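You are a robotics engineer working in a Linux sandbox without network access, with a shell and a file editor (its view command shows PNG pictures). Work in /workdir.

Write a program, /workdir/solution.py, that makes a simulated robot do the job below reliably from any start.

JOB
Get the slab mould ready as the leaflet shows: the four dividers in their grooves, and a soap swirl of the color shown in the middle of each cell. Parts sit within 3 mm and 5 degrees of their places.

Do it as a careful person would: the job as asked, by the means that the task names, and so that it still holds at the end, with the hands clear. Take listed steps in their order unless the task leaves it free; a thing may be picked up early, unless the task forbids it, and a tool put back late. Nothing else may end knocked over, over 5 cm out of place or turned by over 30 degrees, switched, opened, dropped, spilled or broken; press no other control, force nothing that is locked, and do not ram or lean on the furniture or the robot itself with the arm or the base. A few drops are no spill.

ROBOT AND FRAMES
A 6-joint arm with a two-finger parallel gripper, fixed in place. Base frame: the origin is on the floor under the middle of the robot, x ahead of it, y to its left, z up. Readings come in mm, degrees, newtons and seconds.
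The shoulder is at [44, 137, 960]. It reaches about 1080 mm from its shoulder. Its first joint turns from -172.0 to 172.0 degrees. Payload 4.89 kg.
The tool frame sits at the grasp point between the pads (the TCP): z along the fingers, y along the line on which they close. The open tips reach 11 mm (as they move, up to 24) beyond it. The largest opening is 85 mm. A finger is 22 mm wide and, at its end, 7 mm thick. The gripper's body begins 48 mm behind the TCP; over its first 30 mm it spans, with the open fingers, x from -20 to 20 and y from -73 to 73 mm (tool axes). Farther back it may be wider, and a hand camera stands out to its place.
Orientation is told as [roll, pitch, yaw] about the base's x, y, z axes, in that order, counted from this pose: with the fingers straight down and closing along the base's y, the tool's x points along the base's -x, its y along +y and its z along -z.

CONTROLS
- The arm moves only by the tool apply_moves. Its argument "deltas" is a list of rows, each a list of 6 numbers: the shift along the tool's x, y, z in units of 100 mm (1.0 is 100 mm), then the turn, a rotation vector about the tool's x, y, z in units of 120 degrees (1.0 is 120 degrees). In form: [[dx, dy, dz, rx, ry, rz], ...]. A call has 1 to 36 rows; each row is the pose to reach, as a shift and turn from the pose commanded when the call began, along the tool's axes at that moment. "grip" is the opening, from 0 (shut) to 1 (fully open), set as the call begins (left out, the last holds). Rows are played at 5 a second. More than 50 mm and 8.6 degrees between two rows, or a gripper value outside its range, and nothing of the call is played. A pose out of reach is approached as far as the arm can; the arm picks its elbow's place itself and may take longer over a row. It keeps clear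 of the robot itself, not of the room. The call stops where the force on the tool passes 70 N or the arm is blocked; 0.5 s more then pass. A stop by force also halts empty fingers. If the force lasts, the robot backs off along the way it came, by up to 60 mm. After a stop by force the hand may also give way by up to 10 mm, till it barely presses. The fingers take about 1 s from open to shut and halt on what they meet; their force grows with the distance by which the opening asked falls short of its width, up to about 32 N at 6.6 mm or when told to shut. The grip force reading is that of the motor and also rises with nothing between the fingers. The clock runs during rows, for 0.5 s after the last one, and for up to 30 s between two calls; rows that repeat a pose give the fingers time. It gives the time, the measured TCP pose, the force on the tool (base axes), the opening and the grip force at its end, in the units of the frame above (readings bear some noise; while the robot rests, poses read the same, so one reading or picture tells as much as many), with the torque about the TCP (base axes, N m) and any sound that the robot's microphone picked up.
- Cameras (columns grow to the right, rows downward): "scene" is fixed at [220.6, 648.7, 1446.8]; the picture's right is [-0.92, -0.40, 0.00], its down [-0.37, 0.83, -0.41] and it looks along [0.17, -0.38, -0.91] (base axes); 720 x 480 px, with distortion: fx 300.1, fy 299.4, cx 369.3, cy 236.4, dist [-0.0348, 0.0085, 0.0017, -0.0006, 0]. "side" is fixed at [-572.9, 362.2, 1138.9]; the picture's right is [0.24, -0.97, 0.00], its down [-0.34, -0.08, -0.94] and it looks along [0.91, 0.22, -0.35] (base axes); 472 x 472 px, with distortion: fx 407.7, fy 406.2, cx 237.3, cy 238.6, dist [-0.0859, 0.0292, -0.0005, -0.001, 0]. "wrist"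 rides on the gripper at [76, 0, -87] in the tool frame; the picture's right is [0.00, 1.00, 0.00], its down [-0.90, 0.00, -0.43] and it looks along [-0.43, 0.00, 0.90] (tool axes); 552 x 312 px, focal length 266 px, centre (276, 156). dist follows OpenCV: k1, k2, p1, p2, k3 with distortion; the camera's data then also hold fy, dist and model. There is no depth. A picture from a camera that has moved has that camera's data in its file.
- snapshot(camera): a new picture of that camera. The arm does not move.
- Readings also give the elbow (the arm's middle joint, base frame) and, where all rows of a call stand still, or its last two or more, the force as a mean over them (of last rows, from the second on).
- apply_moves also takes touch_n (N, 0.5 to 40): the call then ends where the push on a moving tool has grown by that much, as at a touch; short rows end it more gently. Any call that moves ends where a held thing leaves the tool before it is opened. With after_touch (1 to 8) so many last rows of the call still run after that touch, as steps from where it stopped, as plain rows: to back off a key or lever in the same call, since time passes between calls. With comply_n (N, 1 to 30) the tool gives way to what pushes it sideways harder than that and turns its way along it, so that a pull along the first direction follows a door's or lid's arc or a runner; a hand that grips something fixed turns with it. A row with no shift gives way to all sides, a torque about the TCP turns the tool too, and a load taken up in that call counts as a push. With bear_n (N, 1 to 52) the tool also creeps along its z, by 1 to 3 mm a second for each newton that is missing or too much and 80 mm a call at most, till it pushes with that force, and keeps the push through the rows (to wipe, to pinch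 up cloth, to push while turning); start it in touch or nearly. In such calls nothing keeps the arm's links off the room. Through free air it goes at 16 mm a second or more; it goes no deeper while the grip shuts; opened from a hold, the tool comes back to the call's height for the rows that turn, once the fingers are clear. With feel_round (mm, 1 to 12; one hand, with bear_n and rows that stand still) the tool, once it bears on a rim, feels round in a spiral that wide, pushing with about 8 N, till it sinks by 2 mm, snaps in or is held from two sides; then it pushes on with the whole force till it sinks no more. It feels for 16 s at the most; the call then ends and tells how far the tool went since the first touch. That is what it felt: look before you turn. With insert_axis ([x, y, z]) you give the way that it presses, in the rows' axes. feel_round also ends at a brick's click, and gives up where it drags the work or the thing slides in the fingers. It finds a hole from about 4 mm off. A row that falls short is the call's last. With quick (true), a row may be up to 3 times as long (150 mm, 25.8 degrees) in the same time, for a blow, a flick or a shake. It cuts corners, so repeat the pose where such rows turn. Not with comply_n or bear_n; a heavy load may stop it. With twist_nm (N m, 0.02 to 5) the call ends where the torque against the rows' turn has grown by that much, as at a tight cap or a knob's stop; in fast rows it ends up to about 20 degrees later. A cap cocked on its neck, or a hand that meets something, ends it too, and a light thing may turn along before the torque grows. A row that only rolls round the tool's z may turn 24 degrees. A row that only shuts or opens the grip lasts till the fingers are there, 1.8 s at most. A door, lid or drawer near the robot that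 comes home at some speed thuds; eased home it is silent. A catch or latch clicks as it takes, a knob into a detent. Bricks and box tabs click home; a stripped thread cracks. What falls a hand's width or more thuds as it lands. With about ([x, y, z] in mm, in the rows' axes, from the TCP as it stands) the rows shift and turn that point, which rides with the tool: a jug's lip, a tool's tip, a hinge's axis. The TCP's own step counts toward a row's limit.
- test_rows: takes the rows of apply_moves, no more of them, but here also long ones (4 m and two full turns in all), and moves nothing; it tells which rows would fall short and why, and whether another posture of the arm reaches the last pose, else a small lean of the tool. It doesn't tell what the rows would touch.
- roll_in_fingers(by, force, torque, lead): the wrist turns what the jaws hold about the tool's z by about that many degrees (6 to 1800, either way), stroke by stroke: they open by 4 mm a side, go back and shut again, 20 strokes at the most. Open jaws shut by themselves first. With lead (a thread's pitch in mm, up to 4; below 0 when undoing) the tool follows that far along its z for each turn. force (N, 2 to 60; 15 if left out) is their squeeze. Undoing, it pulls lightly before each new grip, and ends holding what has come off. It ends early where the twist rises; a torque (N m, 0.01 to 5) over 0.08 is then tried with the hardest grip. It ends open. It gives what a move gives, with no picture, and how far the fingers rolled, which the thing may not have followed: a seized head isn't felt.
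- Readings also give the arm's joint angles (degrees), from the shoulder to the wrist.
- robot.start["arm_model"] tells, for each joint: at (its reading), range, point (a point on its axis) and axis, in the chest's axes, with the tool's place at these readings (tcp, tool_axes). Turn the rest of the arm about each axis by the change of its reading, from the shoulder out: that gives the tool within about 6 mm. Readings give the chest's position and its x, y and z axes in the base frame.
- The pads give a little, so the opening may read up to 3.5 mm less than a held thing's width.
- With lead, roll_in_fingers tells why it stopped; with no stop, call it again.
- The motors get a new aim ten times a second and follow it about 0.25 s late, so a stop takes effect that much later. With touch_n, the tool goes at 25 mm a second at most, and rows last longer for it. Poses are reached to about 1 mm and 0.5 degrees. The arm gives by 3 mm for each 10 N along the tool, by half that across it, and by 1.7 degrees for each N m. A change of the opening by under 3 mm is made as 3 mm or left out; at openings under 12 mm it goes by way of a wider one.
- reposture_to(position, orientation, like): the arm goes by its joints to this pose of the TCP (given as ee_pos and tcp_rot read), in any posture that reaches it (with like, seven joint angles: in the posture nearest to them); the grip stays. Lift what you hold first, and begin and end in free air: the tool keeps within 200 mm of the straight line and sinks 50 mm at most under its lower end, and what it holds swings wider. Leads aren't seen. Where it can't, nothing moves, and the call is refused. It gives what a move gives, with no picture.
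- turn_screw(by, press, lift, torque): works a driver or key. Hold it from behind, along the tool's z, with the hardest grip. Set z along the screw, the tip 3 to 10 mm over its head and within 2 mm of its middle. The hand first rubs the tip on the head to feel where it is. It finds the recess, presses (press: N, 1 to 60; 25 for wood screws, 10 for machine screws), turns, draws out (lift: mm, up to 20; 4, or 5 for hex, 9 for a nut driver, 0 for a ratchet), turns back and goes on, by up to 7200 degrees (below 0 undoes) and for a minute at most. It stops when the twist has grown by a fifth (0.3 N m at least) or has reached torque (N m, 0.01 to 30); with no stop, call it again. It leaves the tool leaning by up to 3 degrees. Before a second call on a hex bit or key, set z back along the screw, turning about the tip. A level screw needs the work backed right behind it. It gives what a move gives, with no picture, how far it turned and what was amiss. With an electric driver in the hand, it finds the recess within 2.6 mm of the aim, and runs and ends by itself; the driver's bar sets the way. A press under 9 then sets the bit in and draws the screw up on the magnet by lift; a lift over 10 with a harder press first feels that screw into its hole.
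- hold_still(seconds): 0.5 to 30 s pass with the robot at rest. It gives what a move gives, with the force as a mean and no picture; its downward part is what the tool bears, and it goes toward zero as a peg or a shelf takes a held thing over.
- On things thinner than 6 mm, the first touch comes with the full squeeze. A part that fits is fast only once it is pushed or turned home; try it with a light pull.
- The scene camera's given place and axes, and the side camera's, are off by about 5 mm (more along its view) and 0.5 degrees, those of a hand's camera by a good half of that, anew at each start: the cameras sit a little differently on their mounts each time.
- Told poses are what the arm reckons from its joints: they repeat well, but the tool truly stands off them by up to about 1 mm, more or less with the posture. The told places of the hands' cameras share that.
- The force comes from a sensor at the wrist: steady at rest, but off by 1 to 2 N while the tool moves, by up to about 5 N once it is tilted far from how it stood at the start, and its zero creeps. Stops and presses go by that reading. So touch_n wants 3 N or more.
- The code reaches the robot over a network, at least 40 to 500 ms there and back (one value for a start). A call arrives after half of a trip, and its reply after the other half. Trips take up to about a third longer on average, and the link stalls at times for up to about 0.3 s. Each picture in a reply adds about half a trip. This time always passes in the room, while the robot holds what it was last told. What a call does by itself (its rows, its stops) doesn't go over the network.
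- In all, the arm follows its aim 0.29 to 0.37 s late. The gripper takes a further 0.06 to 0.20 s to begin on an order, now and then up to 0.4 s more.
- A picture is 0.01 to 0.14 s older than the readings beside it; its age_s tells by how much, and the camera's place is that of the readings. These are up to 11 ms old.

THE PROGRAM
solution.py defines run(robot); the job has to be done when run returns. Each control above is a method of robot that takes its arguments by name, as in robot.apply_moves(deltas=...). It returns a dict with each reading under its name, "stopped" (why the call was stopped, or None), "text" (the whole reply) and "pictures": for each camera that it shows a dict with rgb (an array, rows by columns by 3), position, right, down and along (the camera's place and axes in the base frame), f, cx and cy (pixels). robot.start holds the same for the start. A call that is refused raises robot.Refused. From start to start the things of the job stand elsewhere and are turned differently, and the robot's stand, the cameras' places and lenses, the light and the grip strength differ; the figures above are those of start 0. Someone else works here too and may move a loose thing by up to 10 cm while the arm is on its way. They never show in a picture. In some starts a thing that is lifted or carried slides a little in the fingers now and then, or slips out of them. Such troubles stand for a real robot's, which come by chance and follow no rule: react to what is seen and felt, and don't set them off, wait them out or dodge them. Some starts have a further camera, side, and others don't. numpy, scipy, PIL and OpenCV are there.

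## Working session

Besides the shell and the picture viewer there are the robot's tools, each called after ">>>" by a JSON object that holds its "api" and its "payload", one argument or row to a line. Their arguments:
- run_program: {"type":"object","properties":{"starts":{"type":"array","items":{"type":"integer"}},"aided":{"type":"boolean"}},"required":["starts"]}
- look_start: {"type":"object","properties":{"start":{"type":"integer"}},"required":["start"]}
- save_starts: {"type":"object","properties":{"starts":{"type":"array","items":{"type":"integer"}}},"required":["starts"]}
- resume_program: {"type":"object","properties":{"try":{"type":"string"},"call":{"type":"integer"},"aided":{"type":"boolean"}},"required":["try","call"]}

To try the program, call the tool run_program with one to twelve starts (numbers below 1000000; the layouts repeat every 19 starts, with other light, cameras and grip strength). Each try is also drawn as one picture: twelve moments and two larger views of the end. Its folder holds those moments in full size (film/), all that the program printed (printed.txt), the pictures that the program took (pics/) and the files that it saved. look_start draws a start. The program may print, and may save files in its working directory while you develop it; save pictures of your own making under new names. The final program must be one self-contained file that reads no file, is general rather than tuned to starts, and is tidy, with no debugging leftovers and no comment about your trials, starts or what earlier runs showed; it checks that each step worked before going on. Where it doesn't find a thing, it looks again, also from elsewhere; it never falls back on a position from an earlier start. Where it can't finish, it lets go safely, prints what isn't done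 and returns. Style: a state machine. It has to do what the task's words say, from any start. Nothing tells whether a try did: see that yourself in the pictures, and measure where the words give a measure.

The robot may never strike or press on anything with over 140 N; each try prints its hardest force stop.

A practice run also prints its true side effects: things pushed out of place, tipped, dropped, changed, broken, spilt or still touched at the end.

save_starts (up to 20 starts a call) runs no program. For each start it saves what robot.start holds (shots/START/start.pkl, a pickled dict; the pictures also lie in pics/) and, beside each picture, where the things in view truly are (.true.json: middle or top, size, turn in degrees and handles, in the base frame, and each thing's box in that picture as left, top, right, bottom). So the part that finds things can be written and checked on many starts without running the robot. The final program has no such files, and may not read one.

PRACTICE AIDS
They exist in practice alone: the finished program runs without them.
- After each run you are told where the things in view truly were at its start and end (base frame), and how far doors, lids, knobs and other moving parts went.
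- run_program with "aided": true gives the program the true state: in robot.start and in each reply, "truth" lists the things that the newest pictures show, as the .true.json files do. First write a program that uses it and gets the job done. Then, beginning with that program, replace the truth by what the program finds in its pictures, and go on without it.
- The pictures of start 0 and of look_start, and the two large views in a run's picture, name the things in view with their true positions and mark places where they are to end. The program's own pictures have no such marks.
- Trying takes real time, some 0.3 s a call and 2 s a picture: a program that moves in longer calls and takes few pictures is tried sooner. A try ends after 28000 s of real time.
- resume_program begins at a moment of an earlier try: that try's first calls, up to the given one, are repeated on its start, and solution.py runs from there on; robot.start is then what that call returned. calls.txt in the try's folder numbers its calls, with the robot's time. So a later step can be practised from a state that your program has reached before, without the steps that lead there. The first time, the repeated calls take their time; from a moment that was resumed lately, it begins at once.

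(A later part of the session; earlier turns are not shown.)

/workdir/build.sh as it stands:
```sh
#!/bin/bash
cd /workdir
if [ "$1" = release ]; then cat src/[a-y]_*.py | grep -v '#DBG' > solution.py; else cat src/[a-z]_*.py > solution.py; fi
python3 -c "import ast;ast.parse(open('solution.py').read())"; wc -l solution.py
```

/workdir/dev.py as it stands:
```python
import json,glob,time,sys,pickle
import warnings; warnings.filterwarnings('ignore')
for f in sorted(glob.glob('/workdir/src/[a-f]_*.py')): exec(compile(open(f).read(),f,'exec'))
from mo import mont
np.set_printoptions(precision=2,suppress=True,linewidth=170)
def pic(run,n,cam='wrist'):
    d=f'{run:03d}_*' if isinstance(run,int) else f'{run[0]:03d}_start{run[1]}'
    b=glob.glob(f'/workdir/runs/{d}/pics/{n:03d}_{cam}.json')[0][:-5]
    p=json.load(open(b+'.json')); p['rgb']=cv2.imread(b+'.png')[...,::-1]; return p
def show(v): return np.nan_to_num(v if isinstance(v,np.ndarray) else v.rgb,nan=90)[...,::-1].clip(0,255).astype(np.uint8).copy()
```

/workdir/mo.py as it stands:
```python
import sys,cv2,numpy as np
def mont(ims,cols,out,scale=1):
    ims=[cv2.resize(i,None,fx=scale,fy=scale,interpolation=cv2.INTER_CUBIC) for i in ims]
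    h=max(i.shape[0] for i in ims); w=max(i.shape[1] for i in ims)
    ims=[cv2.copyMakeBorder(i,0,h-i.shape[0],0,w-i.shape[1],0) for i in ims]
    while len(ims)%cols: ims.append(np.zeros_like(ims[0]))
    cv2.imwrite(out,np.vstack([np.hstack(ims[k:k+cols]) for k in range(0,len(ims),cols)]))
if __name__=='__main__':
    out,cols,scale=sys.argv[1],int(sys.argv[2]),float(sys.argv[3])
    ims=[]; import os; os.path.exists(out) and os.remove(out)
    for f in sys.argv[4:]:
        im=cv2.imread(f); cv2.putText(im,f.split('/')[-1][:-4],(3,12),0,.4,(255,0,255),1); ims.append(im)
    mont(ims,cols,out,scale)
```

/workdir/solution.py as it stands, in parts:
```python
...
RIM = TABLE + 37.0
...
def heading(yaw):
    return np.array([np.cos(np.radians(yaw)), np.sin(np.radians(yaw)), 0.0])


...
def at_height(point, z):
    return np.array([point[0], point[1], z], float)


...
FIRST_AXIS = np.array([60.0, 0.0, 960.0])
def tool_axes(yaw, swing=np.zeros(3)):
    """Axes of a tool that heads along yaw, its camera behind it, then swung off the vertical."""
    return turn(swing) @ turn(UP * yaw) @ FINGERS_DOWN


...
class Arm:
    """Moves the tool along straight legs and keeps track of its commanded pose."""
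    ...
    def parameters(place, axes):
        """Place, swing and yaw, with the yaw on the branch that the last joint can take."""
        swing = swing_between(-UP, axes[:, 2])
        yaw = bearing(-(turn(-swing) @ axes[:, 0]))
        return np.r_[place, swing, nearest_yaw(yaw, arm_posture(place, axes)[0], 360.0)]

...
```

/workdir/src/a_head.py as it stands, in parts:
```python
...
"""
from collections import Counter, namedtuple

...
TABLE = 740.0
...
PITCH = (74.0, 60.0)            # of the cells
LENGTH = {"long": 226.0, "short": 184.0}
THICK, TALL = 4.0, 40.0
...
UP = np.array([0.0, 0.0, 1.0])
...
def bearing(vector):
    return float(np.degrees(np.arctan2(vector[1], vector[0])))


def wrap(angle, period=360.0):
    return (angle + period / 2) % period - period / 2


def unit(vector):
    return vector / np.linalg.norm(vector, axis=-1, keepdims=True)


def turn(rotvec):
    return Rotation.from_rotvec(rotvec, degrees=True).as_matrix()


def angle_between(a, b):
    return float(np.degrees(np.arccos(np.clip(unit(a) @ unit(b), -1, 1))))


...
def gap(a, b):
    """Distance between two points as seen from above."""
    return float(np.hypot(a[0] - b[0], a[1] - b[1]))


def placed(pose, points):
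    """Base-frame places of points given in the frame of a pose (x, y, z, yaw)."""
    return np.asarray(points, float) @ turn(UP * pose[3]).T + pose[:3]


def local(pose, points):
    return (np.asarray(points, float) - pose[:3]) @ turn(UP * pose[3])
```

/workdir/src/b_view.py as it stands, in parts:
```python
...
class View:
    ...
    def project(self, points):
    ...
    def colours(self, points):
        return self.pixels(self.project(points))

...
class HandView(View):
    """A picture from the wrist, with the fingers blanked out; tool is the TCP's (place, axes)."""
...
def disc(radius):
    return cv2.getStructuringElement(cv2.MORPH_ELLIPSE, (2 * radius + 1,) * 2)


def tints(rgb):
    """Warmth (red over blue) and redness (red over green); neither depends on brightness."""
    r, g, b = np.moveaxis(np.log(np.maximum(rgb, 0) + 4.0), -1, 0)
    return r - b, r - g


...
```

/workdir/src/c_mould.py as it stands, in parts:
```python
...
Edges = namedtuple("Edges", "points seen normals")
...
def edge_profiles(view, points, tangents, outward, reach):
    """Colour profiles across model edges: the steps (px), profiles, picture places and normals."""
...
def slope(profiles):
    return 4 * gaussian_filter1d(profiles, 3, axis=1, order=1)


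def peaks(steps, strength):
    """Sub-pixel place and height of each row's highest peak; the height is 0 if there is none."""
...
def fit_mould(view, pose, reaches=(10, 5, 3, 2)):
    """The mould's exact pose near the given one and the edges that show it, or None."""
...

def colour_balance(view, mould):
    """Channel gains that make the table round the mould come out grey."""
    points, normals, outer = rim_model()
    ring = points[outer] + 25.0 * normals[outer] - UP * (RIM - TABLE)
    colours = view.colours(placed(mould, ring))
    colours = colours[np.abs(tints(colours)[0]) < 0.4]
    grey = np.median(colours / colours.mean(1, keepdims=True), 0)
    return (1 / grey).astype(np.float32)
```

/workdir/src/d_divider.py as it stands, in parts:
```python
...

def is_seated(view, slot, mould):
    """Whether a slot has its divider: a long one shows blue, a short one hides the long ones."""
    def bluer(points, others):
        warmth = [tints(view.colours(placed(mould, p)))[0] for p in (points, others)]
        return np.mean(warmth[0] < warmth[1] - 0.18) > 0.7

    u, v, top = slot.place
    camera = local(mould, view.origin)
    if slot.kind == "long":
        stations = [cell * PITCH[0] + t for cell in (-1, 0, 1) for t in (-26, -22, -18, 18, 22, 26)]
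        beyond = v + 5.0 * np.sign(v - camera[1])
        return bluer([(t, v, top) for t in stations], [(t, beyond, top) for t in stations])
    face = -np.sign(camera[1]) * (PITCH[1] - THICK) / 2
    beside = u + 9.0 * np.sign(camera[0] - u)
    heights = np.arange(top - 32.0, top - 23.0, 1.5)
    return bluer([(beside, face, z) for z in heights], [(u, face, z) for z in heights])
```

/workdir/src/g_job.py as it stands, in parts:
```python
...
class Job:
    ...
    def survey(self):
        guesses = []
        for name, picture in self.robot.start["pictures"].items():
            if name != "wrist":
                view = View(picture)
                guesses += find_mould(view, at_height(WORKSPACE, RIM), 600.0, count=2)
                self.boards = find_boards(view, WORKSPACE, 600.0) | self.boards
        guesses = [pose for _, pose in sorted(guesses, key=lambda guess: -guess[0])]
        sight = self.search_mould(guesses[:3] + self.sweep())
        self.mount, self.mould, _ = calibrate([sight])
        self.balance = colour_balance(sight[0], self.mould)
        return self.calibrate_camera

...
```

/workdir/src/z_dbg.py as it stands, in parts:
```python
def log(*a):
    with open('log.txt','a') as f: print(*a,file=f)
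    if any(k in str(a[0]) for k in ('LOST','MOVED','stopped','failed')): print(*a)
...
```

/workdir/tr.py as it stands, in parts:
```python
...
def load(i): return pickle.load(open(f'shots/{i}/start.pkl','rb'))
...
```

View /workdir/v/a.png

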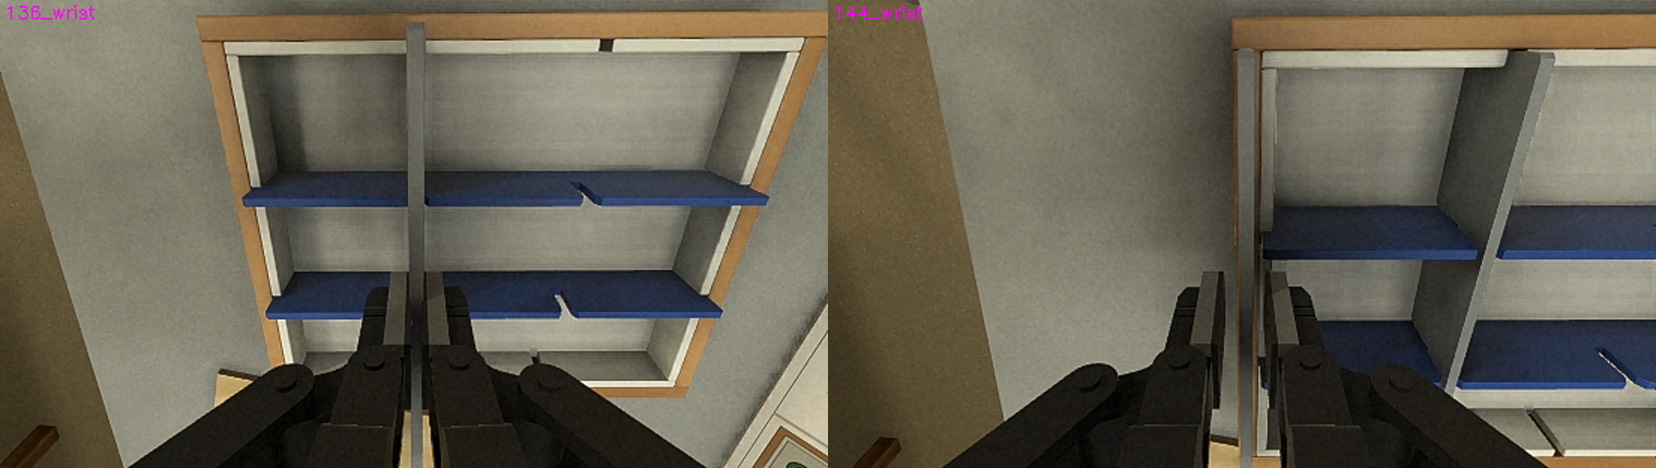

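```bash
cd /workdir && cat >> dev.py <<'E'
import re
def info(run,s):
    t=open(f'/workdir/runs/{run:03d}_start{s}/log.txt').read()
    m=re.search(r'calibrated \[(.*?)\] \[(.*?)\] \S+ \[(.*?)\]',t)
    return [np.array(g.split(),float) for g in m.groups()]
def pics(run,s): return sorted(int(f.split('/')[-1][:3]) for f in glob.glob(f'/workdir/runs/{run:03d}_start{s}/pics/*wrist.png'))
E
cat > t1.py <<'E'
from dev import *
mount,mould,bal=info(11,11)
v=HandView(pic((11,11),122),mount,bal.astype(np.float32),85,4)
mould=fit_mould(v,mould)[0]
im=cv2.resize(show(v),None,fx=2.5,fy=2.5,interpolation=cv2.INTER_CUBIC)
camera=local(mould,v.origin); print(camera)
for u in (37,-37):
    top=14
    face = -np.sign(camera[1]) * (PITCH[1] - THICK) / 2
    beside = u + 9.0 * np.sign(camera[0] - u)
    heights = np.arange(top - 32.0, top - 23.0, 1.5)
    for uu,col in ((beside,(0,255,0)),(u,(0,0,255))):
        P=placed(mould,[(uu,face,z) for z in heights]); print(tints(v.colours(P))[0])
        for p in v.project(P): cv2.circle(im,tuple(((p+.5)*2.5).astype(int)),2,col,-1)
cv2.imwrite('v/a.png',im)
E
python3 t1.py
```

```text
[  0.3  -90.83 216.88]
[-0.33 -0.3  -0.27 -0.24 -0.22 -0.22]
[-0.03 -0.03 -0.02 -0.03 -0.06 -0.05]
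[-0.54 -0.55 -0.55 -0.58 -0.61 -0.63]
[-0.55 -0.56 -0.59 -0.61 -0.63 -0.64]
```

View /workdir/v/a.png

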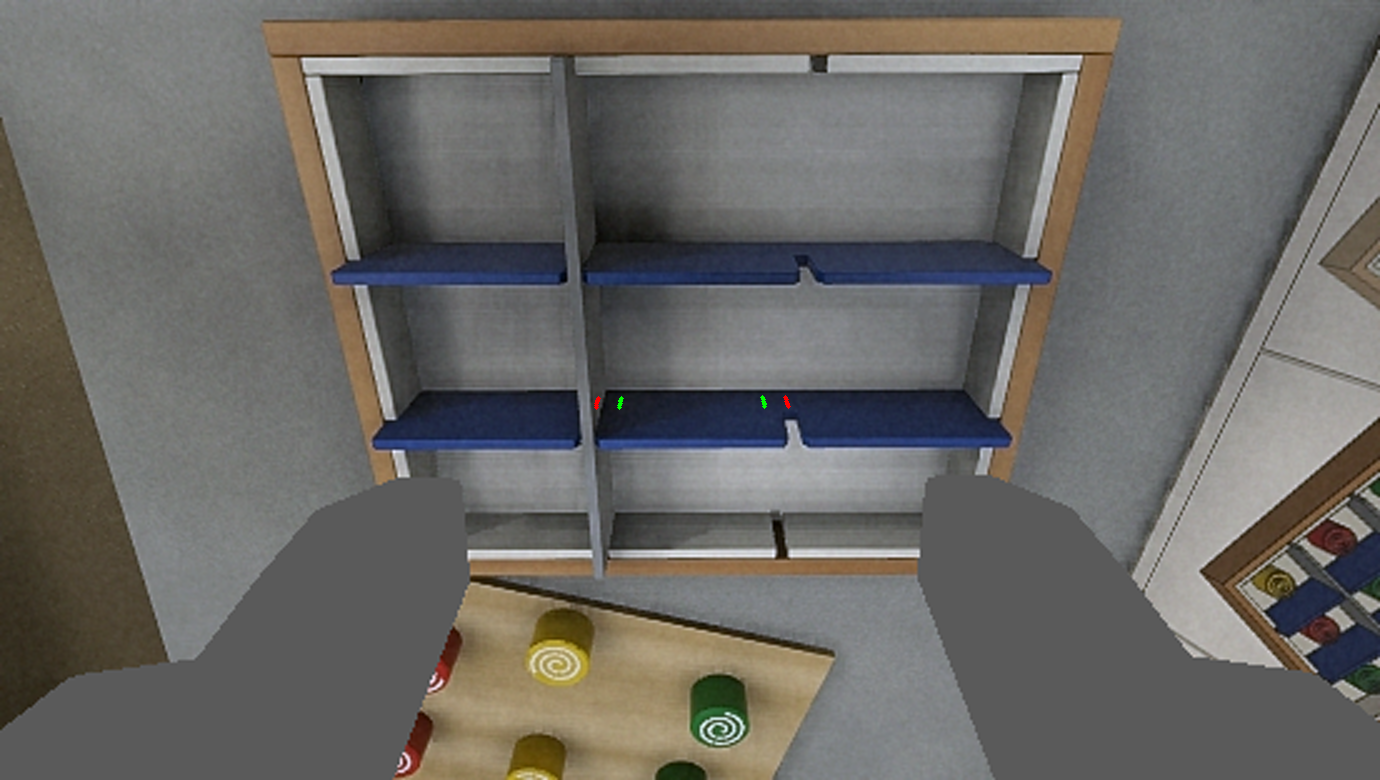

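```bash
cd /workdir && python3 - <<'E'
p='src/c_mould.py'; s=open(p).read()
i=s.index('def colour_balance')
s=s[:i]+'''def colour_balance(view):
    """Channel gains that make the table, the coolest of the greys in a picture, come out neutral."""
    colours = cv2.blur(view.rgb, (5, 5))[::3, ::3].reshape(-1, 3)
    warmth, redness = tints(colours)
    grey = (np.abs(warmth) < 0.4) & (np.abs(redness) < 0.15) & (np.abs(colours[:, 1] - 150) < 80)
    table = colours[grey & (np.abs(warmth - np.percentile(warmth[grey], 15)) < 0.02)].mean(0)
    return table.mean() / table
'''
open(p,'w').write(s)
p='src/g_job.py'; s=open(p).read()
s=s.replace("colour_balance(sight[0], self.mould)","colour_balance(sight[0])")
open(p,'w').write(s)
p='src/d_divider.py'; s=open(p).read()
i=s.index('def is_seated')
s=s[:i]+'''def is_seated(view, slot, mould):
    """Whether a slot has its divider: a long one shows blue, a short one hides the long ones."""
    def blueness(points):
        return -tints(view.colours(placed(mould, points)))[0]

    u, v, top = slot.place
    camera = local(mould, view.origin)
    if slot.kind == "long":
        stations = [cell * PITCH[0] + t for cell in (-1, 0, 1) for t in (-26, -22, -18, 18, 22, 26)]
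        on, beyond = (blueness([(t, v + out * np.sign(v - camera[1]), top) for t in stations])
                      for out in (0.0, 5.0))
        return np.mean(on > beyond + 0.18) > 0.7
    face = -np.sign(camera[1]) * (PITCH[1] - THICK) / 2
    on, beside = (blueness([(u + out * np.sign(camera[0] - u), face, z)
                            for z in np.arange(top - 32.0, top - 23.0, 1.0)]).mean()
                  for out in (0.0, 11.0))
    return beside > 0.1 and on < 0.6 * beside
'''
open(p,'w').write(s)
E
cat > t1.py <<'E'
from dev import *
for s in range(9,19):
    mount,mould,bal=info(11,s)
    print(s,bal,[colour_balance(HandView(pic((11,s),n),mount,np.ones(3,np.float32),85,16)) for n in pics(11,s)[1:4]])
ims=[]
for f in sorted(glob.glob('runs/009_start*/drop*.pkl')):
    r=pickle.load(open(f,'rb')); print(f,r['kind'],r.get('target'),len(r['near']))
E
python3 t1.py | cut -c1-260
```

```text
9 [0.93 0.98 1.11] [array([0.94, 0.97, 1.1 ], dtype=float32), array([0.94, 0.97, 1.1 ], dtype=float32), array([0.94, 0.97, 1.1 ], dtype=float32)]
10 [0.93 0.99 1.1 ] [array([0.93, 0.98, 1.1 ], dtype=float32), array([0.93, 0.98, 1.1 ], dtype=float32), array([0.93, 0.98, 1.1 ], dtype=float32)]
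11 [0.94 0.97 1.11] [array([0.95, 0.96, 1.09], dtype=float32), array([0.96, 0.96, 1.09], dtype=float32), array([0.95, 0.96, 1.1 ], dtype=float32)]
12 [1.01 0.97 1.01] [array([1.02, 0.97, 1.01], dtype=float32), array([1.02, 0.97, 1.01], dtype=float32), array([1.02, 0.97, 1.01], dtype=float32)]
13 [1.01 0.99 1.  ] [array([1.01, 0.99, 1.  ], dtype=float32), array([1.01, 0.98, 1.  ], dtype=float32), array([1.01, 0.98, 1.  ], dtype=float32)]
14 [0.96 0.99 1.05] [array([0.97, 0.99, 1.05], dtype=float32), array([0.97, 0.99, 1.05], dtype=float32), array([0.97, 0.99, 1.05], dtype=float32)]
15 [0.91 1.   1.11] [array([0.96, 0.99, 1.04], dtype=float32), array([0.96, 0.99, 1.04], dtype=float32), array([0.97, 1.  , 1.04], dtype=float32)]
16 [0.95 0.99 1.07] [array([0.95, 0.98, 1.07], dtype=float32), array([0.95, 0.98, 1.07], dtype=float32), array([0.95, 0.98, 1.07], dtype=float32)]
17 [0.97 0.99 1.05] [array([0.97, 0.99, 1.04], dtype=float32), array([0.97, 0.99, 1.05], dtype=float32), array([0.97, 0.99, 1.05], dtype=float32)]
18 [0.98 0.96 1.07] [array([0.98, 0.95, 1.07], dtype=float32), array([0.98, 0.95, 1.07], dtype=float32), array([0.98, 0.95, 1.07], dtype=float32)]
runs/009_start10/drop0.pkl short {'name': 'short divider', 'centre': [443.0, 318.0, 792.0], 'size': [184.0, 4.0, 40.0], 'yaw': 49.0, 'tilt': 45, 'foot_top_z': [777.0, 808.0]} 4
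runs/009_start10/drop1.pkl short {'name': 'short divider', 'centre': [256.0, 474.0, 756.0], 'size': [184.0, 4.0, 40.0], 'yaw': 45.0, 'tilt': 116, 'foot_top_z': [746.0, 767.0]} 4
runs/009_start11/drop0.pkl short {'name': 'short divider', 'centre': [17.0, 679.0, 758.0], 'size': [184.0, 4.0, 40.0], 'yaw': 53.0, 'tilt': 58, 'foot_top_z': [746.0, 770.0]} 4
runs/009_start11/drop1.pkl short {'name': 'short divider', 'centre': [-10.0, 700.0, 761.0], 'size': [184.0, 4.0, 40.0], 'yaw': 66.0, 'tilt': 83, 'foot_top_z': [755.0, 767.0]} 4
runs/009_start13/drop0.pkl short {'name': 'short divider', 'centre': [163.0, 515.0, 768.0], 'size': [184.0, 4.0, 40.0], 'yaw': 39.0, 'tilt': 102, 'foot_top_z': [746.0, 790.0]} 4
runs/009_start13/drop1.pkl short {'name': 'short divider', 'centre': [169.0, 577.0, 771.0], 'size': [184.0, 4.0, 40.0], 'yaw': 9.0, 'tilt': 96, 'foot_top_z': [745.0, 797.0]} 4
runs/009_start14/drop0.pkl short {'name': 'short divider', 'centre': [401.0, 575.0, 755.0], 'size': [184.0, 4.0, 40.0], 'yaw': 54.0, 'tilt': 67, 'foot_top_z': [746.0, 765.0]} 4
runs/009_start14/drop1.pkl short {'name': 'short divider', 'centre': [500.0, 496.0, 746.0], 'size': [184.0, 4.0, 40.0], 'yaw': 41.0, 'tilt': 96, 'foot_top_z': [740.0, 752.0]} 4
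runs/009_start16/drop0.pkl long {'name': 'long divider', 'centre': [311.0, 594.0, 768.0], 'size': [226.0, 4.0, 40.0], 'yaw': 24.0, 'tilt': 92, 'foot_top_z': [751.0, 786.0]} 4
runs/009_start16/drop1.pkl short None 0
runs/009_start9/drop0.pkl long {'name': 'long divider', 'centre': [88.0, 529.0, 778.0], 'size': [226.0, 4.0, 40.0], 'yaw': 96.0, 'tilt': 0, 'foot_top_z': [758.0, 798.0]} 4
runs/009_start9/drop1.pkl short None 0
```

```bash
cd /workdir && cat > t1.py <<'E'
from dev import *
ims=[]
for f in sorted(glob.glob('runs/009_start*/drop*.pkl')):
    r=pickle.load(open(f,'rb'))
    P=r['near'] or r['far']
    for p in (P[0],P[2]):
        im=show(HandView(p,r['mount'],r['balance'],0,4)); cv2.putText(im,f[9:-4],(3,14),0,.5,(255,0,255),1); ims.append(im)
mont(ims[:12],4,'v/a.png',.85); mont(ims[12:],4,'v/b.png',.85)
E
python3 t1.py
```

```text
(no output)
```

View /workdir/v/a.png

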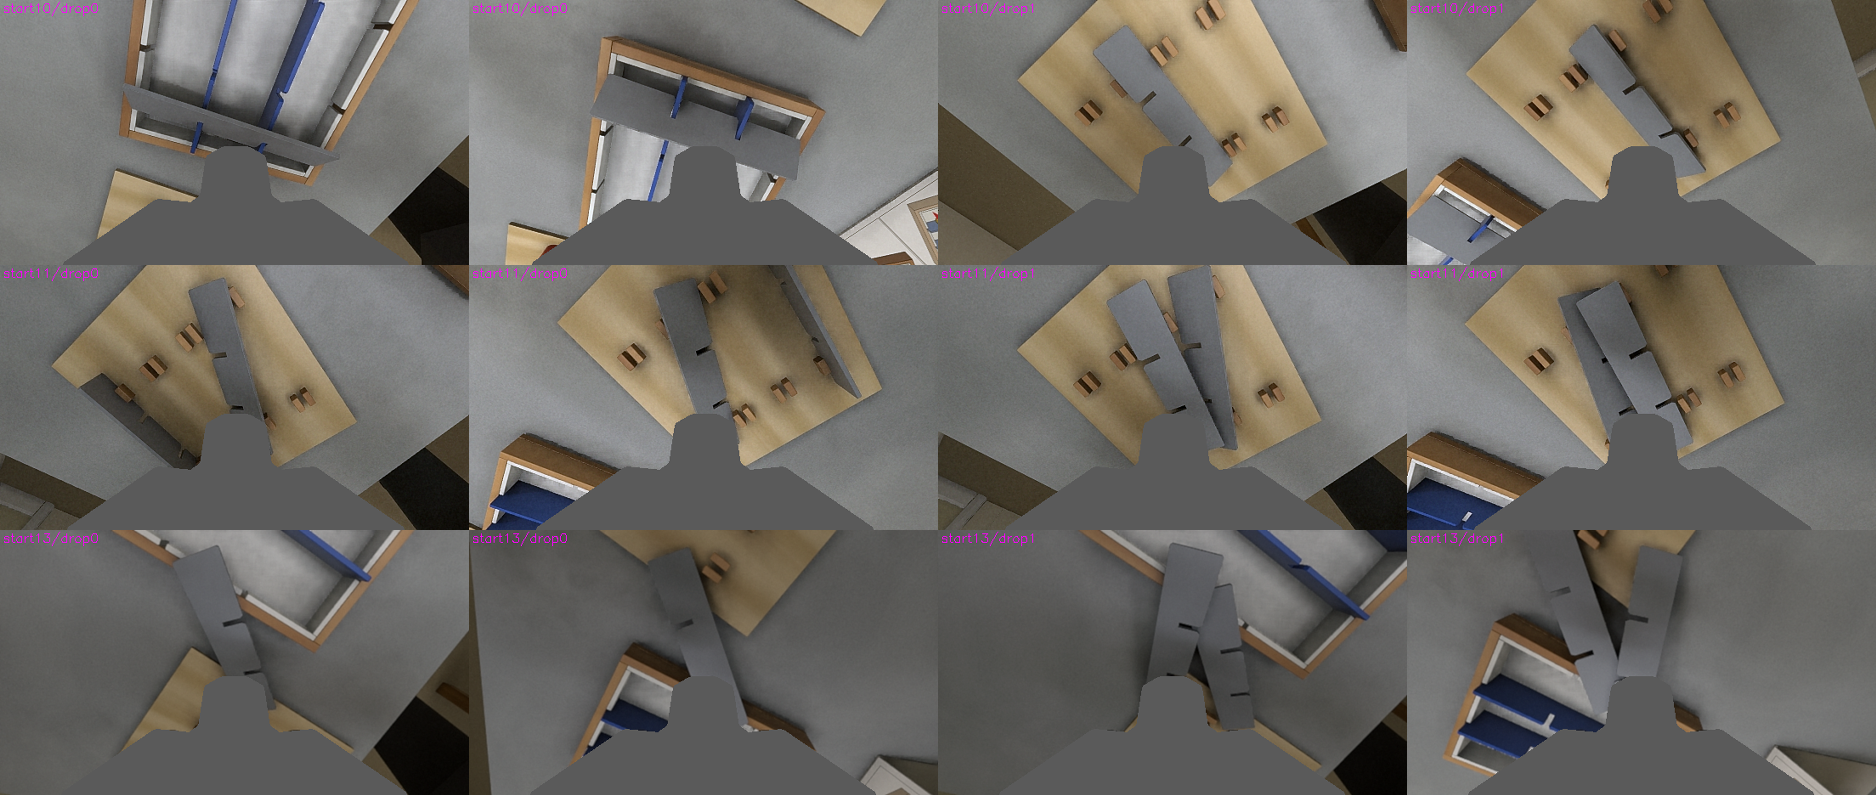

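View /workdir/v/b.png

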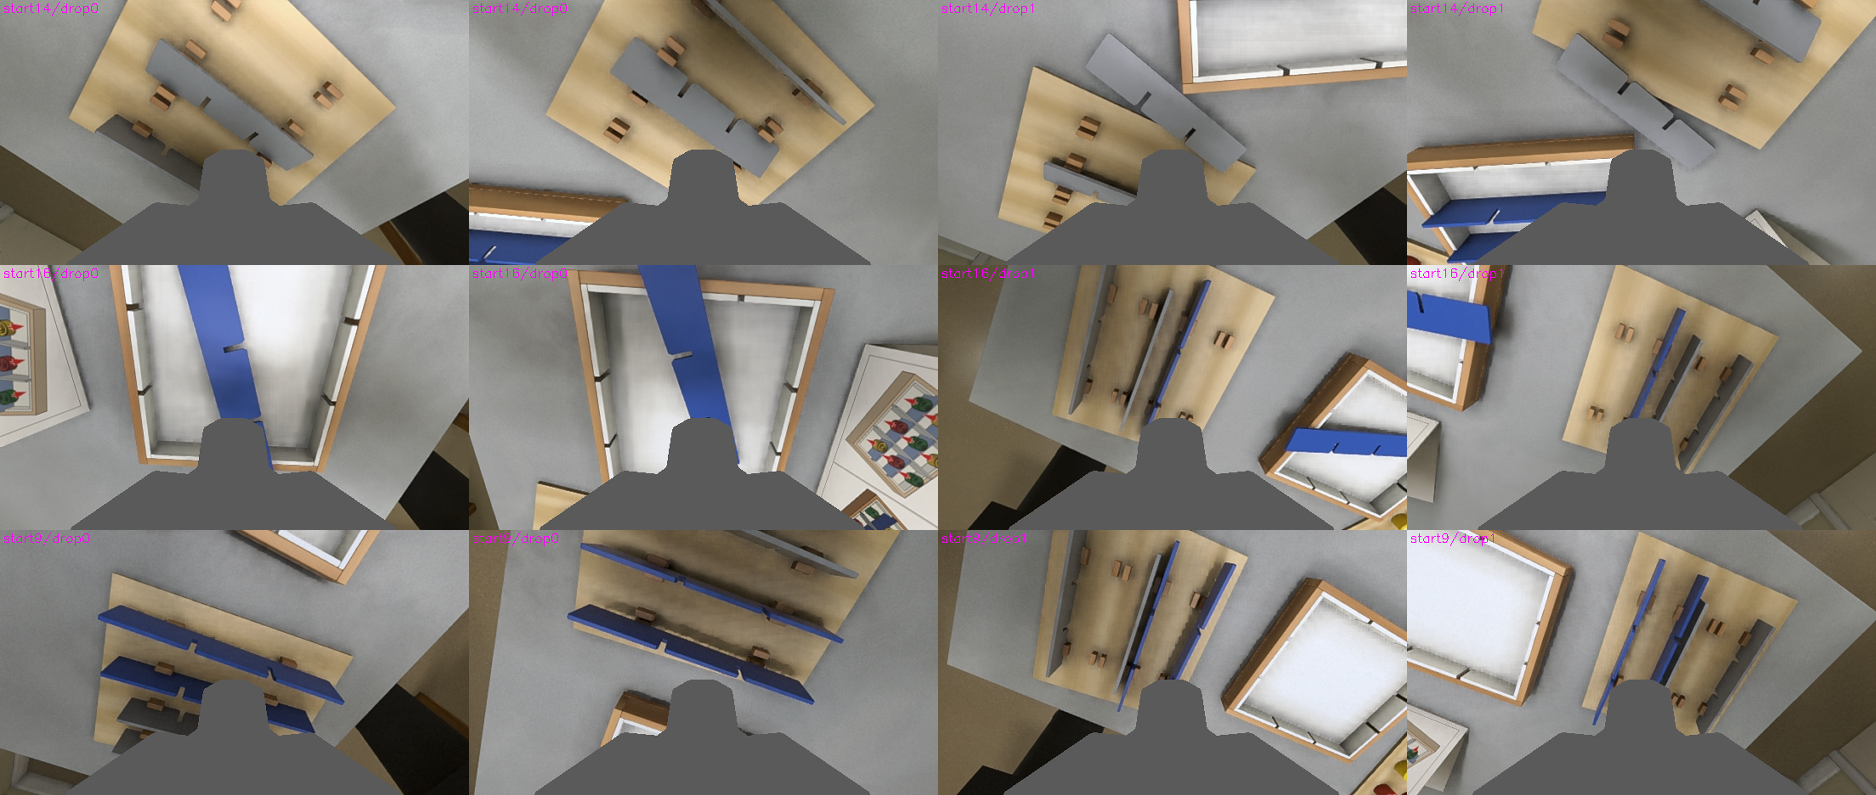

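```bash
cd /workdir && cat > src/d_stray.py <<'E'


# ---------------------------------------------------------------- a divider that has fallen

# Its axes run along its length, through its thickness and up to its top edge.
Plate = namedtuple("Plate", "centre axes")
NOTCH = {"long": (PITCH[0] / 2, 1.0), "short": (PITCH[1] / 2, -1.0)}     # station, and which edge


class LineMap:
    """The straight edges of a view, and for each direction how near a pixel is to one."""

    def __init__(self, view):
        self.view = view
        shown = np.isfinite(view.rgb[..., 0])
        image = np.nan_to_num(95.0 * np.log(view.rgb / 20.0 + 1.0)).clip(0, 255).astype(np.uint8)
        detector = cv2.createLineSegmentDetector(cv2.LSD_REFINE_STD, 0.7, 0.7, 0.7)
        lines = np.concatenate([detector.detect(image[..., k].copy())[0] for k in (0, 2)])
        lines = lines.reshape(-1, 2, 2)
        col, row = lines.mean(1).astype(int).T
        self.shown = cv2.erode(shown.astype(np.uint8), disc(3), borderValue=0) > 0
        lines = lines[self.shown[row.clip(0, shown.shape[0] - 1), col.clip(0, shown.shape[1] - 1)]]
        way = lines[:, 1] - lines[:, 0]
        angles, lengths = np.degrees(np.arctan2(way[:, 1], way[:, 0])), np.hypot(*way.T)
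        self.near = np.zeros((18, *shown.shape), np.float32)
        for k in range(18):
            blank = np.ones(shown.shape, np.uint8)
            fitting = (np.abs(wrap(angles - 10 * k, 180)) < 6 + 100 / lengths) & (lengths > 5)
            cv2.polylines(blank, list(np.round(lines[fitting]).astype(np.int32)), False, 0)
            self.near[k] = np.exp(-cv2.distanceTransform(blank, cv2.DIST_L2, 3).clip(0, 9) ** 2 / 8)
        ends = (lines[lengths > 28] - view.middle) / view.focal
        self.rays = unit(np.concatenate([ends, np.ones((len(ends), 2, 1))], 2) @ view.axes.T)
        self.warmth = tints(cv2.blur(view.rgb, (3, 3)))[0]

    def cells(self, points):
        """Row and column of each point, and whether the picture shows it."""
        col, row = np.moveaxis(np.round(self.view.project(points)).astype(int), -1, 0)
        row, col = row.clip(0, self.shown.shape[0] - 1), col.clip(0, self.shown.shape[1] - 1)
        return row, col, self.shown[row, col]

    def support(self, points, tangents):
        """How well edges through points are borne out, and whether the picture shows them."""
        row, col, shown = self.cells(points)
        way = self.view.project(points + tangents) - self.view.project(points)
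        k = np.round(np.degrees(np.arctan2(way[..., 1], way[..., 0])) / 10).astype(int) % 18
        return self.near[k, row, col] * shown, shown

    def painted(self, points, kind):
        row, col, shown = self.cells(points)
        warmth = self.warmth[row, col]
        return shown & (warmth < -0.25 if kind == "long" else np.abs(warmth) < 0.2), shown


def share(pairs):
    """The mean over all views and the last axis of (value, shown) pairs, where shown."""
    values, shown = (sum(field.sum(-1) for field in fields) for fields in zip(*pairs))
    return values / (shown + 0.15 * len(pairs) * pairs[0][0].shape[-1])


def lines_in_space(maps):
    """Middles and directions of the nearly level edges low over the table that the views agree on."""
    middles, ways = [], []
    for a, b in combinations(maps, 2):
        planes = [unit(np.cross(m.rays[:, 0], m.rays[:, 1])) for m in (a, b)]
        way = np.cross(planes[0][:, None], planes[1][None])
        sharp, way = np.linalg.norm(way, axis=2) > 0.15, unit(way + 1e-12)
        offset = b.view.origin - a.view.origin
        ends_a = a.view.origin + a.rays[:, None] * (
            (planes[1] @ offset)[:, None] / np.einsum("ikc,jc->ijk", a.rays, planes[1]))[..., None]
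        ends_b = b.view.origin - b.rays[None] * (
            (planes[0] @ offset)[:, None, None] / np.einsum("jkc,ic->ijk", b.rays, planes[0]))[..., None]
        ends = np.concatenate([ends_a, ends_b], 2)
        spans = np.sort((ends * way[:, :, None]).sum(3).reshape(*sharp.shape, 2, 2))
        good = (sharp & (spans[..., 1].min(2) - spans[..., 0].max(2) > 20) & (np.abs(way[..., 2]) < 0.5)
                & (np.abs(ends[..., 2] - TABLE - 48) < 54).all(2) & (np.ptp(spans, axis=(2, 3)) < 240))
        middles.append(ends[good].mean(1))
        ways.append(way[good])
    return np.concatenate(middles), np.concatenate(ways)


def plate_outline(kind):
    """Points and outward normals of a divider's long edges, its ends and its notches."""
    half, (station, side) = LENGTH[kind] / 2, NOTCH[kind]
    return [np.array(part).transpose(1, 0, 2) for part in (
        [((t, 0, s * TALL / 2), (0, 0, s)) for s in (-1, 1) for t in np.linspace(6 - half, half - 6, 14)],
        [((s * half, 0, t), (s, 0, 0)) for s in (-1, 1) for t in (-14, -5, 5, 14)],
        [((s * station, 0, side * t), (s, 0, 0)) for s in (-1, 1) for t in (5, 10, 15)])]


def plate_scores(maps, kind, centres, axes):
    """How well each of many poses fits the views: outline, notches, and colour within."""
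    def posed(vectors):
        return np.einsum("nij,kj->nki", axes, vectors)

    edges, ends, notches = (
        share([m.support(centres[:, None] + posed(points), posed(np.cross(normals, (0, 1, 0))))
               for m in maps]) for points, normals in plate_outline(kind))
    face = [(t * LENGTH[kind], 0, z) for t in (-0.45, -0.3, -0.08, 0.08, 0.3, 0.45) for z in (-13, 0, 13)]
    paint = share([m.painted(centres[:, None] + posed(face), kind) for m in maps])
    return (0.5 * edges + 0.25 * ends + 0.25 * notches) * paint


def plates_along(maps, kind, middle, way):
    """The best poses, top up and top down, with a long edge on the given line."""
    shifts = np.arange(-84.0, 85.0, 4.0)
    side = unit(np.cross(UP, way))
    ups = np.array([turn(way * roll) @ side for roll in range(0, 360, 8)])
    points = middle + np.arange(-110.0, 111.0, 10.0)[:, None] * way + TALL * ups[:, None]
    other = share([m.support(points, way) for m in maps])
    other *= share([m.painted(points - TALL / 2 * ups[:, None], kind) for m in maps])
    other *= middle[2] + TALL * ups[:, 2] > TABLE - 4
    poses = [(middle + shift * way + TALL / 2 * up, np.c_[way, np.cross(sign * up, way), sign * up])
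             for up in ups[np.argsort(-other)[:4]] for sign in (-1, 1) for shift in shifts]
    scores = plate_scores(maps, kind, *map(np.array, zip(*poses)))
    return scores.max(), Plate(*poses[scores.argmax()])


def refine_plate(views, kind, plate):
    """Fits a divider's pose to its outline in all views."""
    points, normals = np.concatenate(plate_outline(kind)[:2], 1)

    def moved(x):
        return Plate(plate.centre + x[:3], turn(x[3:]) @ plate.axes)

    def misfits(x):
        centre, axes = moved(x)
        return np.concatenate([((e.seen - view.project(centre + e.points @ axes.T)) * e.normals).sum(1)
                               for view, e in zip(views, outlines)] + [0.2 * x])

    for reach in (4, 2):
        outlines = []
        for view in views:
            rays = points - (view.origin - plate.centre) @ plate.axes
            outer = points - np.outer(np.sign(rays[:, 1] * (rays * normals).sum(1)), (0, THICK / 2, 0))
            steps, profiles, uv, across = edge_profiles(
                view, plate.centre + outer @ plate.axes.T, np.cross(normals, (0, 1, 0)) @ plate.axes.T,
                normals @ plate.axes.T, reach)
            offset, height = peaks(steps, np.linalg.norm(slope(profiles), axis=2))
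            good = height > 4.0
            outlines.append(Edges(outer[good], (uv + offset[:, None] * across)[good], across[good]))
        plate = moved(least_squares(misfits, np.zeros(6), loss="cauchy", f_scale=reach / 4).x)
    return plate


def find_plates(views, kind):
    """Dividers of a kind that several views show, in any pose: (score, plate), best first."""
    maps = [LineMap(view) for view in views]
    middles, ways = lines_in_space(maps)
    points = middles[:, None] + np.arange(-60.0, 61.0, 8.0)[:, None] * ways[:, None]
    scores = share([m.support(points, ways[:, None]) for m in maps])
    tried, found = [], []
    for k in np.argsort(-scores):
        if scores[k] > 0.35 and len(tried) < 150 and not any(
                np.abs(ways[k] @ way) > 0.9993 and gap(middles[k], middle) < 50
                and np.linalg.norm(np.cross(middles[k] - middle, way)) < 2.5 for middle, way in tried):
            tried.append((middles[k], ways[k]))
    for _, plate in sorted((plates_along(maps, kind, *line) for line in tried), key=lambda f: -f[0])[:14]:
        plate = refine_plate(views, kind, plate)
        both = np.array([plate.axes, plate.axes * [1, -1, -1]])
        scores = plate_scores(maps, kind, np.array([plate.centre] * 2), both)
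        found.append((float(scores.max()), Plate(plate.centre, both[scores.argmax()])))
    found.sort(key=lambda f: -f[0])
    return [(score, plate) for k, (score, plate) in enumerate(found)
            if all(np.linalg.norm(plate.centre - other.centre) > 10 for _, other in found[:k])]
E
sed -i 's/^from collections import Counter, namedtuple/from collections import Counter, namedtuple\nfrom itertools import combinations/' src/a_head.py
cat > t_stray.py <<'E'
from dev import *
from multiprocessing import Pool
def one(a):
    f,key=a
    r=pickle.load(open(f,'rb'))
    if not r[key]: return ''
    views=[HandView(p,r['mount'],r['balance'],0,4) for p in r[key]]
    t0=time.time(); found=find_plates(views,r['kind']); dt=time.time()-t0
    T=[t for t in r['truth'] if t['name']==r['kind']+' divider']
    s=f"{f[9:-4]} {key} {r['kind']} {dt:.1f}s"
    for sc,p in found[:4]:
        t=min(T,key=lambda t:np.linalg.norm(t['centre']-p.centre)); e=np.linalg.norm(t['centre']-p.centre)
        s+=f" | {sc:.2f} "+(f"e={e:.1f} dy={wrap(bearing(p.axes[:,0])-t['yaw'],180):.0f} tilt {angle_between(p.axes[:,2],UP):.0f}/{t['tilt']}" if e<12 else 'x')
    return s
if __name__=='__main__':
    fs=sorted(glob.glob(sys.argv[1] if len(sys.argv)>1 else 'runs/009_start*/drop*.pkl'))
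    with Pool(4) as P:
        for s in P.map(one,[(f,k) for f in fs for k in ('far','near')]):
            if s: print(s)
E
nproc; OMP_NUM_THREADS=1 python3 t_stray.py
```

```text
2
start10/drop0 far short 8.1s | 0.52 e=1.3 dy=0 tilt 45/45 | 0.36 x | 0.34 x | 0.30 x
start10/drop0 near short 8.9s | 0.48 e=1.1 dy=0 tilt 45/45 | 0.37 x | 0.26 x | 0.24 x
start10/drop1 far short 6.1s | 0.59 e=1.5 dy=0 tilt 122/116 | 0.32 x
start10/drop1 near short 5.2s | 0.59 e=1.2 dy=0 tilt 116/116
start11/drop0 far short 8.7s | 0.54 e=0.9 dy=0 tilt 57/58 | 0.42 e=6.0 dy=0 tilt 5/0 | 0.40 e=5.7 dy=0 tilt 171/0 | 0.36 x
start11/drop0 near short 5.6s | 0.58 e=0.8 dy=0 tilt 57/58 | 0.35 e=9.4 dy=1 tilt 15/0
start11/drop1 far short 9.3s | 0.58 e=1.5 dy=-1 tilt 85/83 | 0.36 e=0.7 dy=0 tilt 58/58 | 0.34 x | 0.27 x
start11/drop1 near short 7.0s | 0.62 e=0.5 dy=-0 tilt 78/83
start13/drop0 far short 7.4s | 0.61 e=1.5 dy=-0 tilt 107/102 | 0.33 x | 0.30 x | 0.29 x
start13/drop0 near short 8.1s | 0.57 e=0.8 dy=-0 tilt 104/102 | 0.35 x | 0.25 x | 0.12 x
start13/drop1 far short 7.9s | 0.58 e=1.1 dy=1 tilt 101/96 | 0.49 e=1.3 dy=0 tilt 106/102 | 0.39 x | 0.30 x
start13/drop1 near short 7.5s | 0.58 e=0.8 dy=1 tilt 97/96 | 0.48 e=0.6 dy=-0 tilt 102/102
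start14/drop0 far short 8.7s | 0.60 e=0.8 dy=0 tilt 66/67
start14/drop0 near short 6.9s | 0.58 e=0.8 dy=0 tilt 66/67
start14/drop1 far short 8.7s | 0.60 e=1.5 dy=0 tilt 89/96 | 0.39 e=1.1 dy=1 tilt 67/67 | 0.32 x | 0.32 x
start14/drop1 near short 8.6s | 0.60 e=1.8 dy=0 tilt 103/96 | 0.47 e=2.8 dy=0 tilt 75/67 | 0.13 x
start16/drop0 far long 7.8s | 0.62 e=0.7 dy=-0 tilt 95/92
start16/drop0 near long 6.8s | 0.59 e=0.4 dy=-0 tilt 92/92
start16/drop1 far short 8.3s | 0.39 e=0.7 dy=0 tilt 1/0 | 0.35 x | 0.33 e=0.7 dy=-0 tilt 0/0
start9/drop0 far long 8.0s | 0.52 e=0.9 dy=-0 tilt 0/0 | 0.40 e=0.9 dy=0 tilt 0/0
start9/drop0 near long 5.3s | 0.40 e=0.6 dy=-0 tilt 0/0 | 0.35 e=0.5 dy=0 tilt 0/0
start9/drop1 far short 7.7s | 0.42 e=7.2 dy=1 tilt 6/0 | 0.29 e=6.1 dy=0 tilt 5/0 | 0.29 x | 0.24 x
```

```bash
cd /workdir && cat > t_ov.py <<'E'
from dev import *
def overlay(views,kind,found,segs=False):
    ims=[]
    for v in views:
        im=cv2.resize(show(v),None,fx=1.5,fy=1.5,interpolation=cv2.INTER_CUBIC)
        if segs:
            m=LineMap(v); im[cv2.resize(m.near.max(0),None,fx=1.5,fy=1.5,interpolation=cv2.INTER_NEAREST)>.99]=(255,255,0)
        for (sc,p),col in zip(found,((0,255,0),(0,0,255),(255,0,255),(0,255,255))):
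            h=LENGTH[kind]/2
            q=((v.project(p.centre+np.array([(-h,0,-20),(h,0,-20),(h,0,20),(-h,0,20)])@p.axes.T)+.5)*1.5).astype(np.int32)
            cv2.polylines(im,[q],True,col,1); cv2.putText(im,f'{sc:.2f}',tuple(q[2].tolist()),0,.5,col,1)
        ims.append(im)
    return ims
if __name__=='__main__':
    ims=[]
    for f in sys.argv[1:]:
        r=pickle.load(open(f,'rb'))
        views=[HandView(p,r['mount'],r['balance'],0,4) for p in r['far']]
        ims+=overlay(views,r['kind'],find_plates(views,r['kind']),True)[:2]
    mont(ims,2,'v/a.png')
E
python3 t_ov.py runs/009_start11/drop0.pkl runs/009_start13/drop1.pkl runs/009_start10/drop0.pkl
```

```text
(no output)
```

View /workdir/v/a.png

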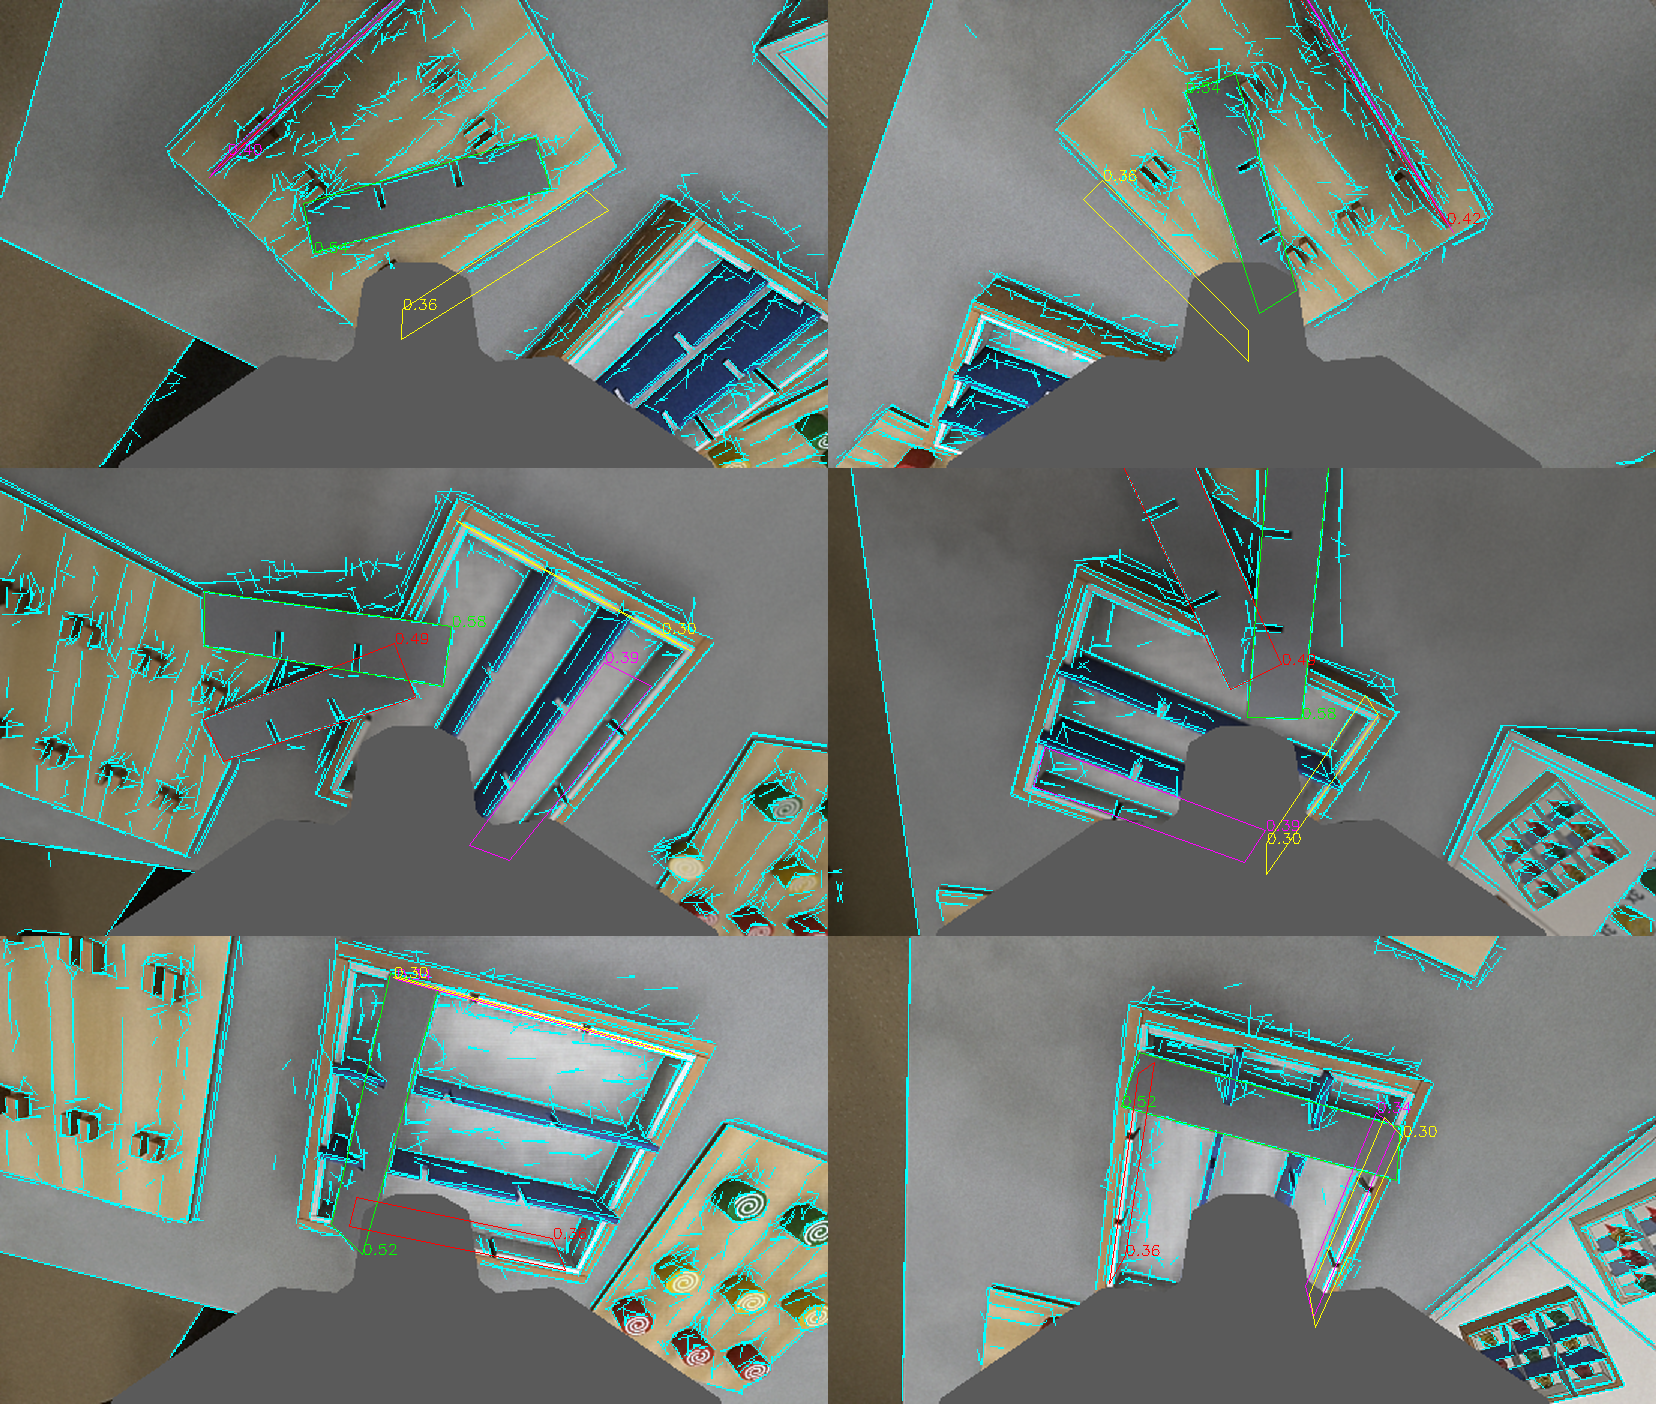

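```bash
cd /workdir && ./build.sh && cat >> solution.py <<'E'

def run(robot):
    arm=Arm(robot); first=True
    for dist in (490,520,560,620,720):
      for beta in (45,55):
        line=''
        for off in (-90,-60,-40,-20,0,20,40,60,90):
            m=at_height(FIRST_AXIS+dist*heading(40),RIM); o=heading(220+off)
            b=np.radians(beta); d=-np.sin(b)*o-np.cos(b)*UP; y=-np.cos(b)*o+np.sin(b)*UP
            res=''
            for s in (1,-1):
                ax=np.c_[np.cross(s*y,d),s*y,d]; p=m+102*o+12*y-26*d
                P=Arm.parameters(p,ax); legs=[(at_height(p,900),tool_axes(P[6])),(p-40*d+30*UP,ax),(p,ax)]
                here=Arm.parameters(arm.place,arm.axes); rows=[]
                for q,a in legs:
                    there=Arm.parameters(q,a)
                    for t in np.linspace(0,1,7)[1:]:
                        z=here+t*(there-here); A=tool_axes(z[6],z[3:6])
                        rows.append(np.r_[(z[:3]-arm.place)@arm.axes/100,Rotation.from_matrix(arm.axes.T@A).as_rotvec(degrees=True)/120].tolist())
                    here=there
                try: t=robot.test_rows(deltas=rows)['text']
                except robot.Refused as e: t='REF '+str(e)
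                log(dist,beta,off,s,t.replace('\n',' | '))
E
```

```text
1393 solution.py
```

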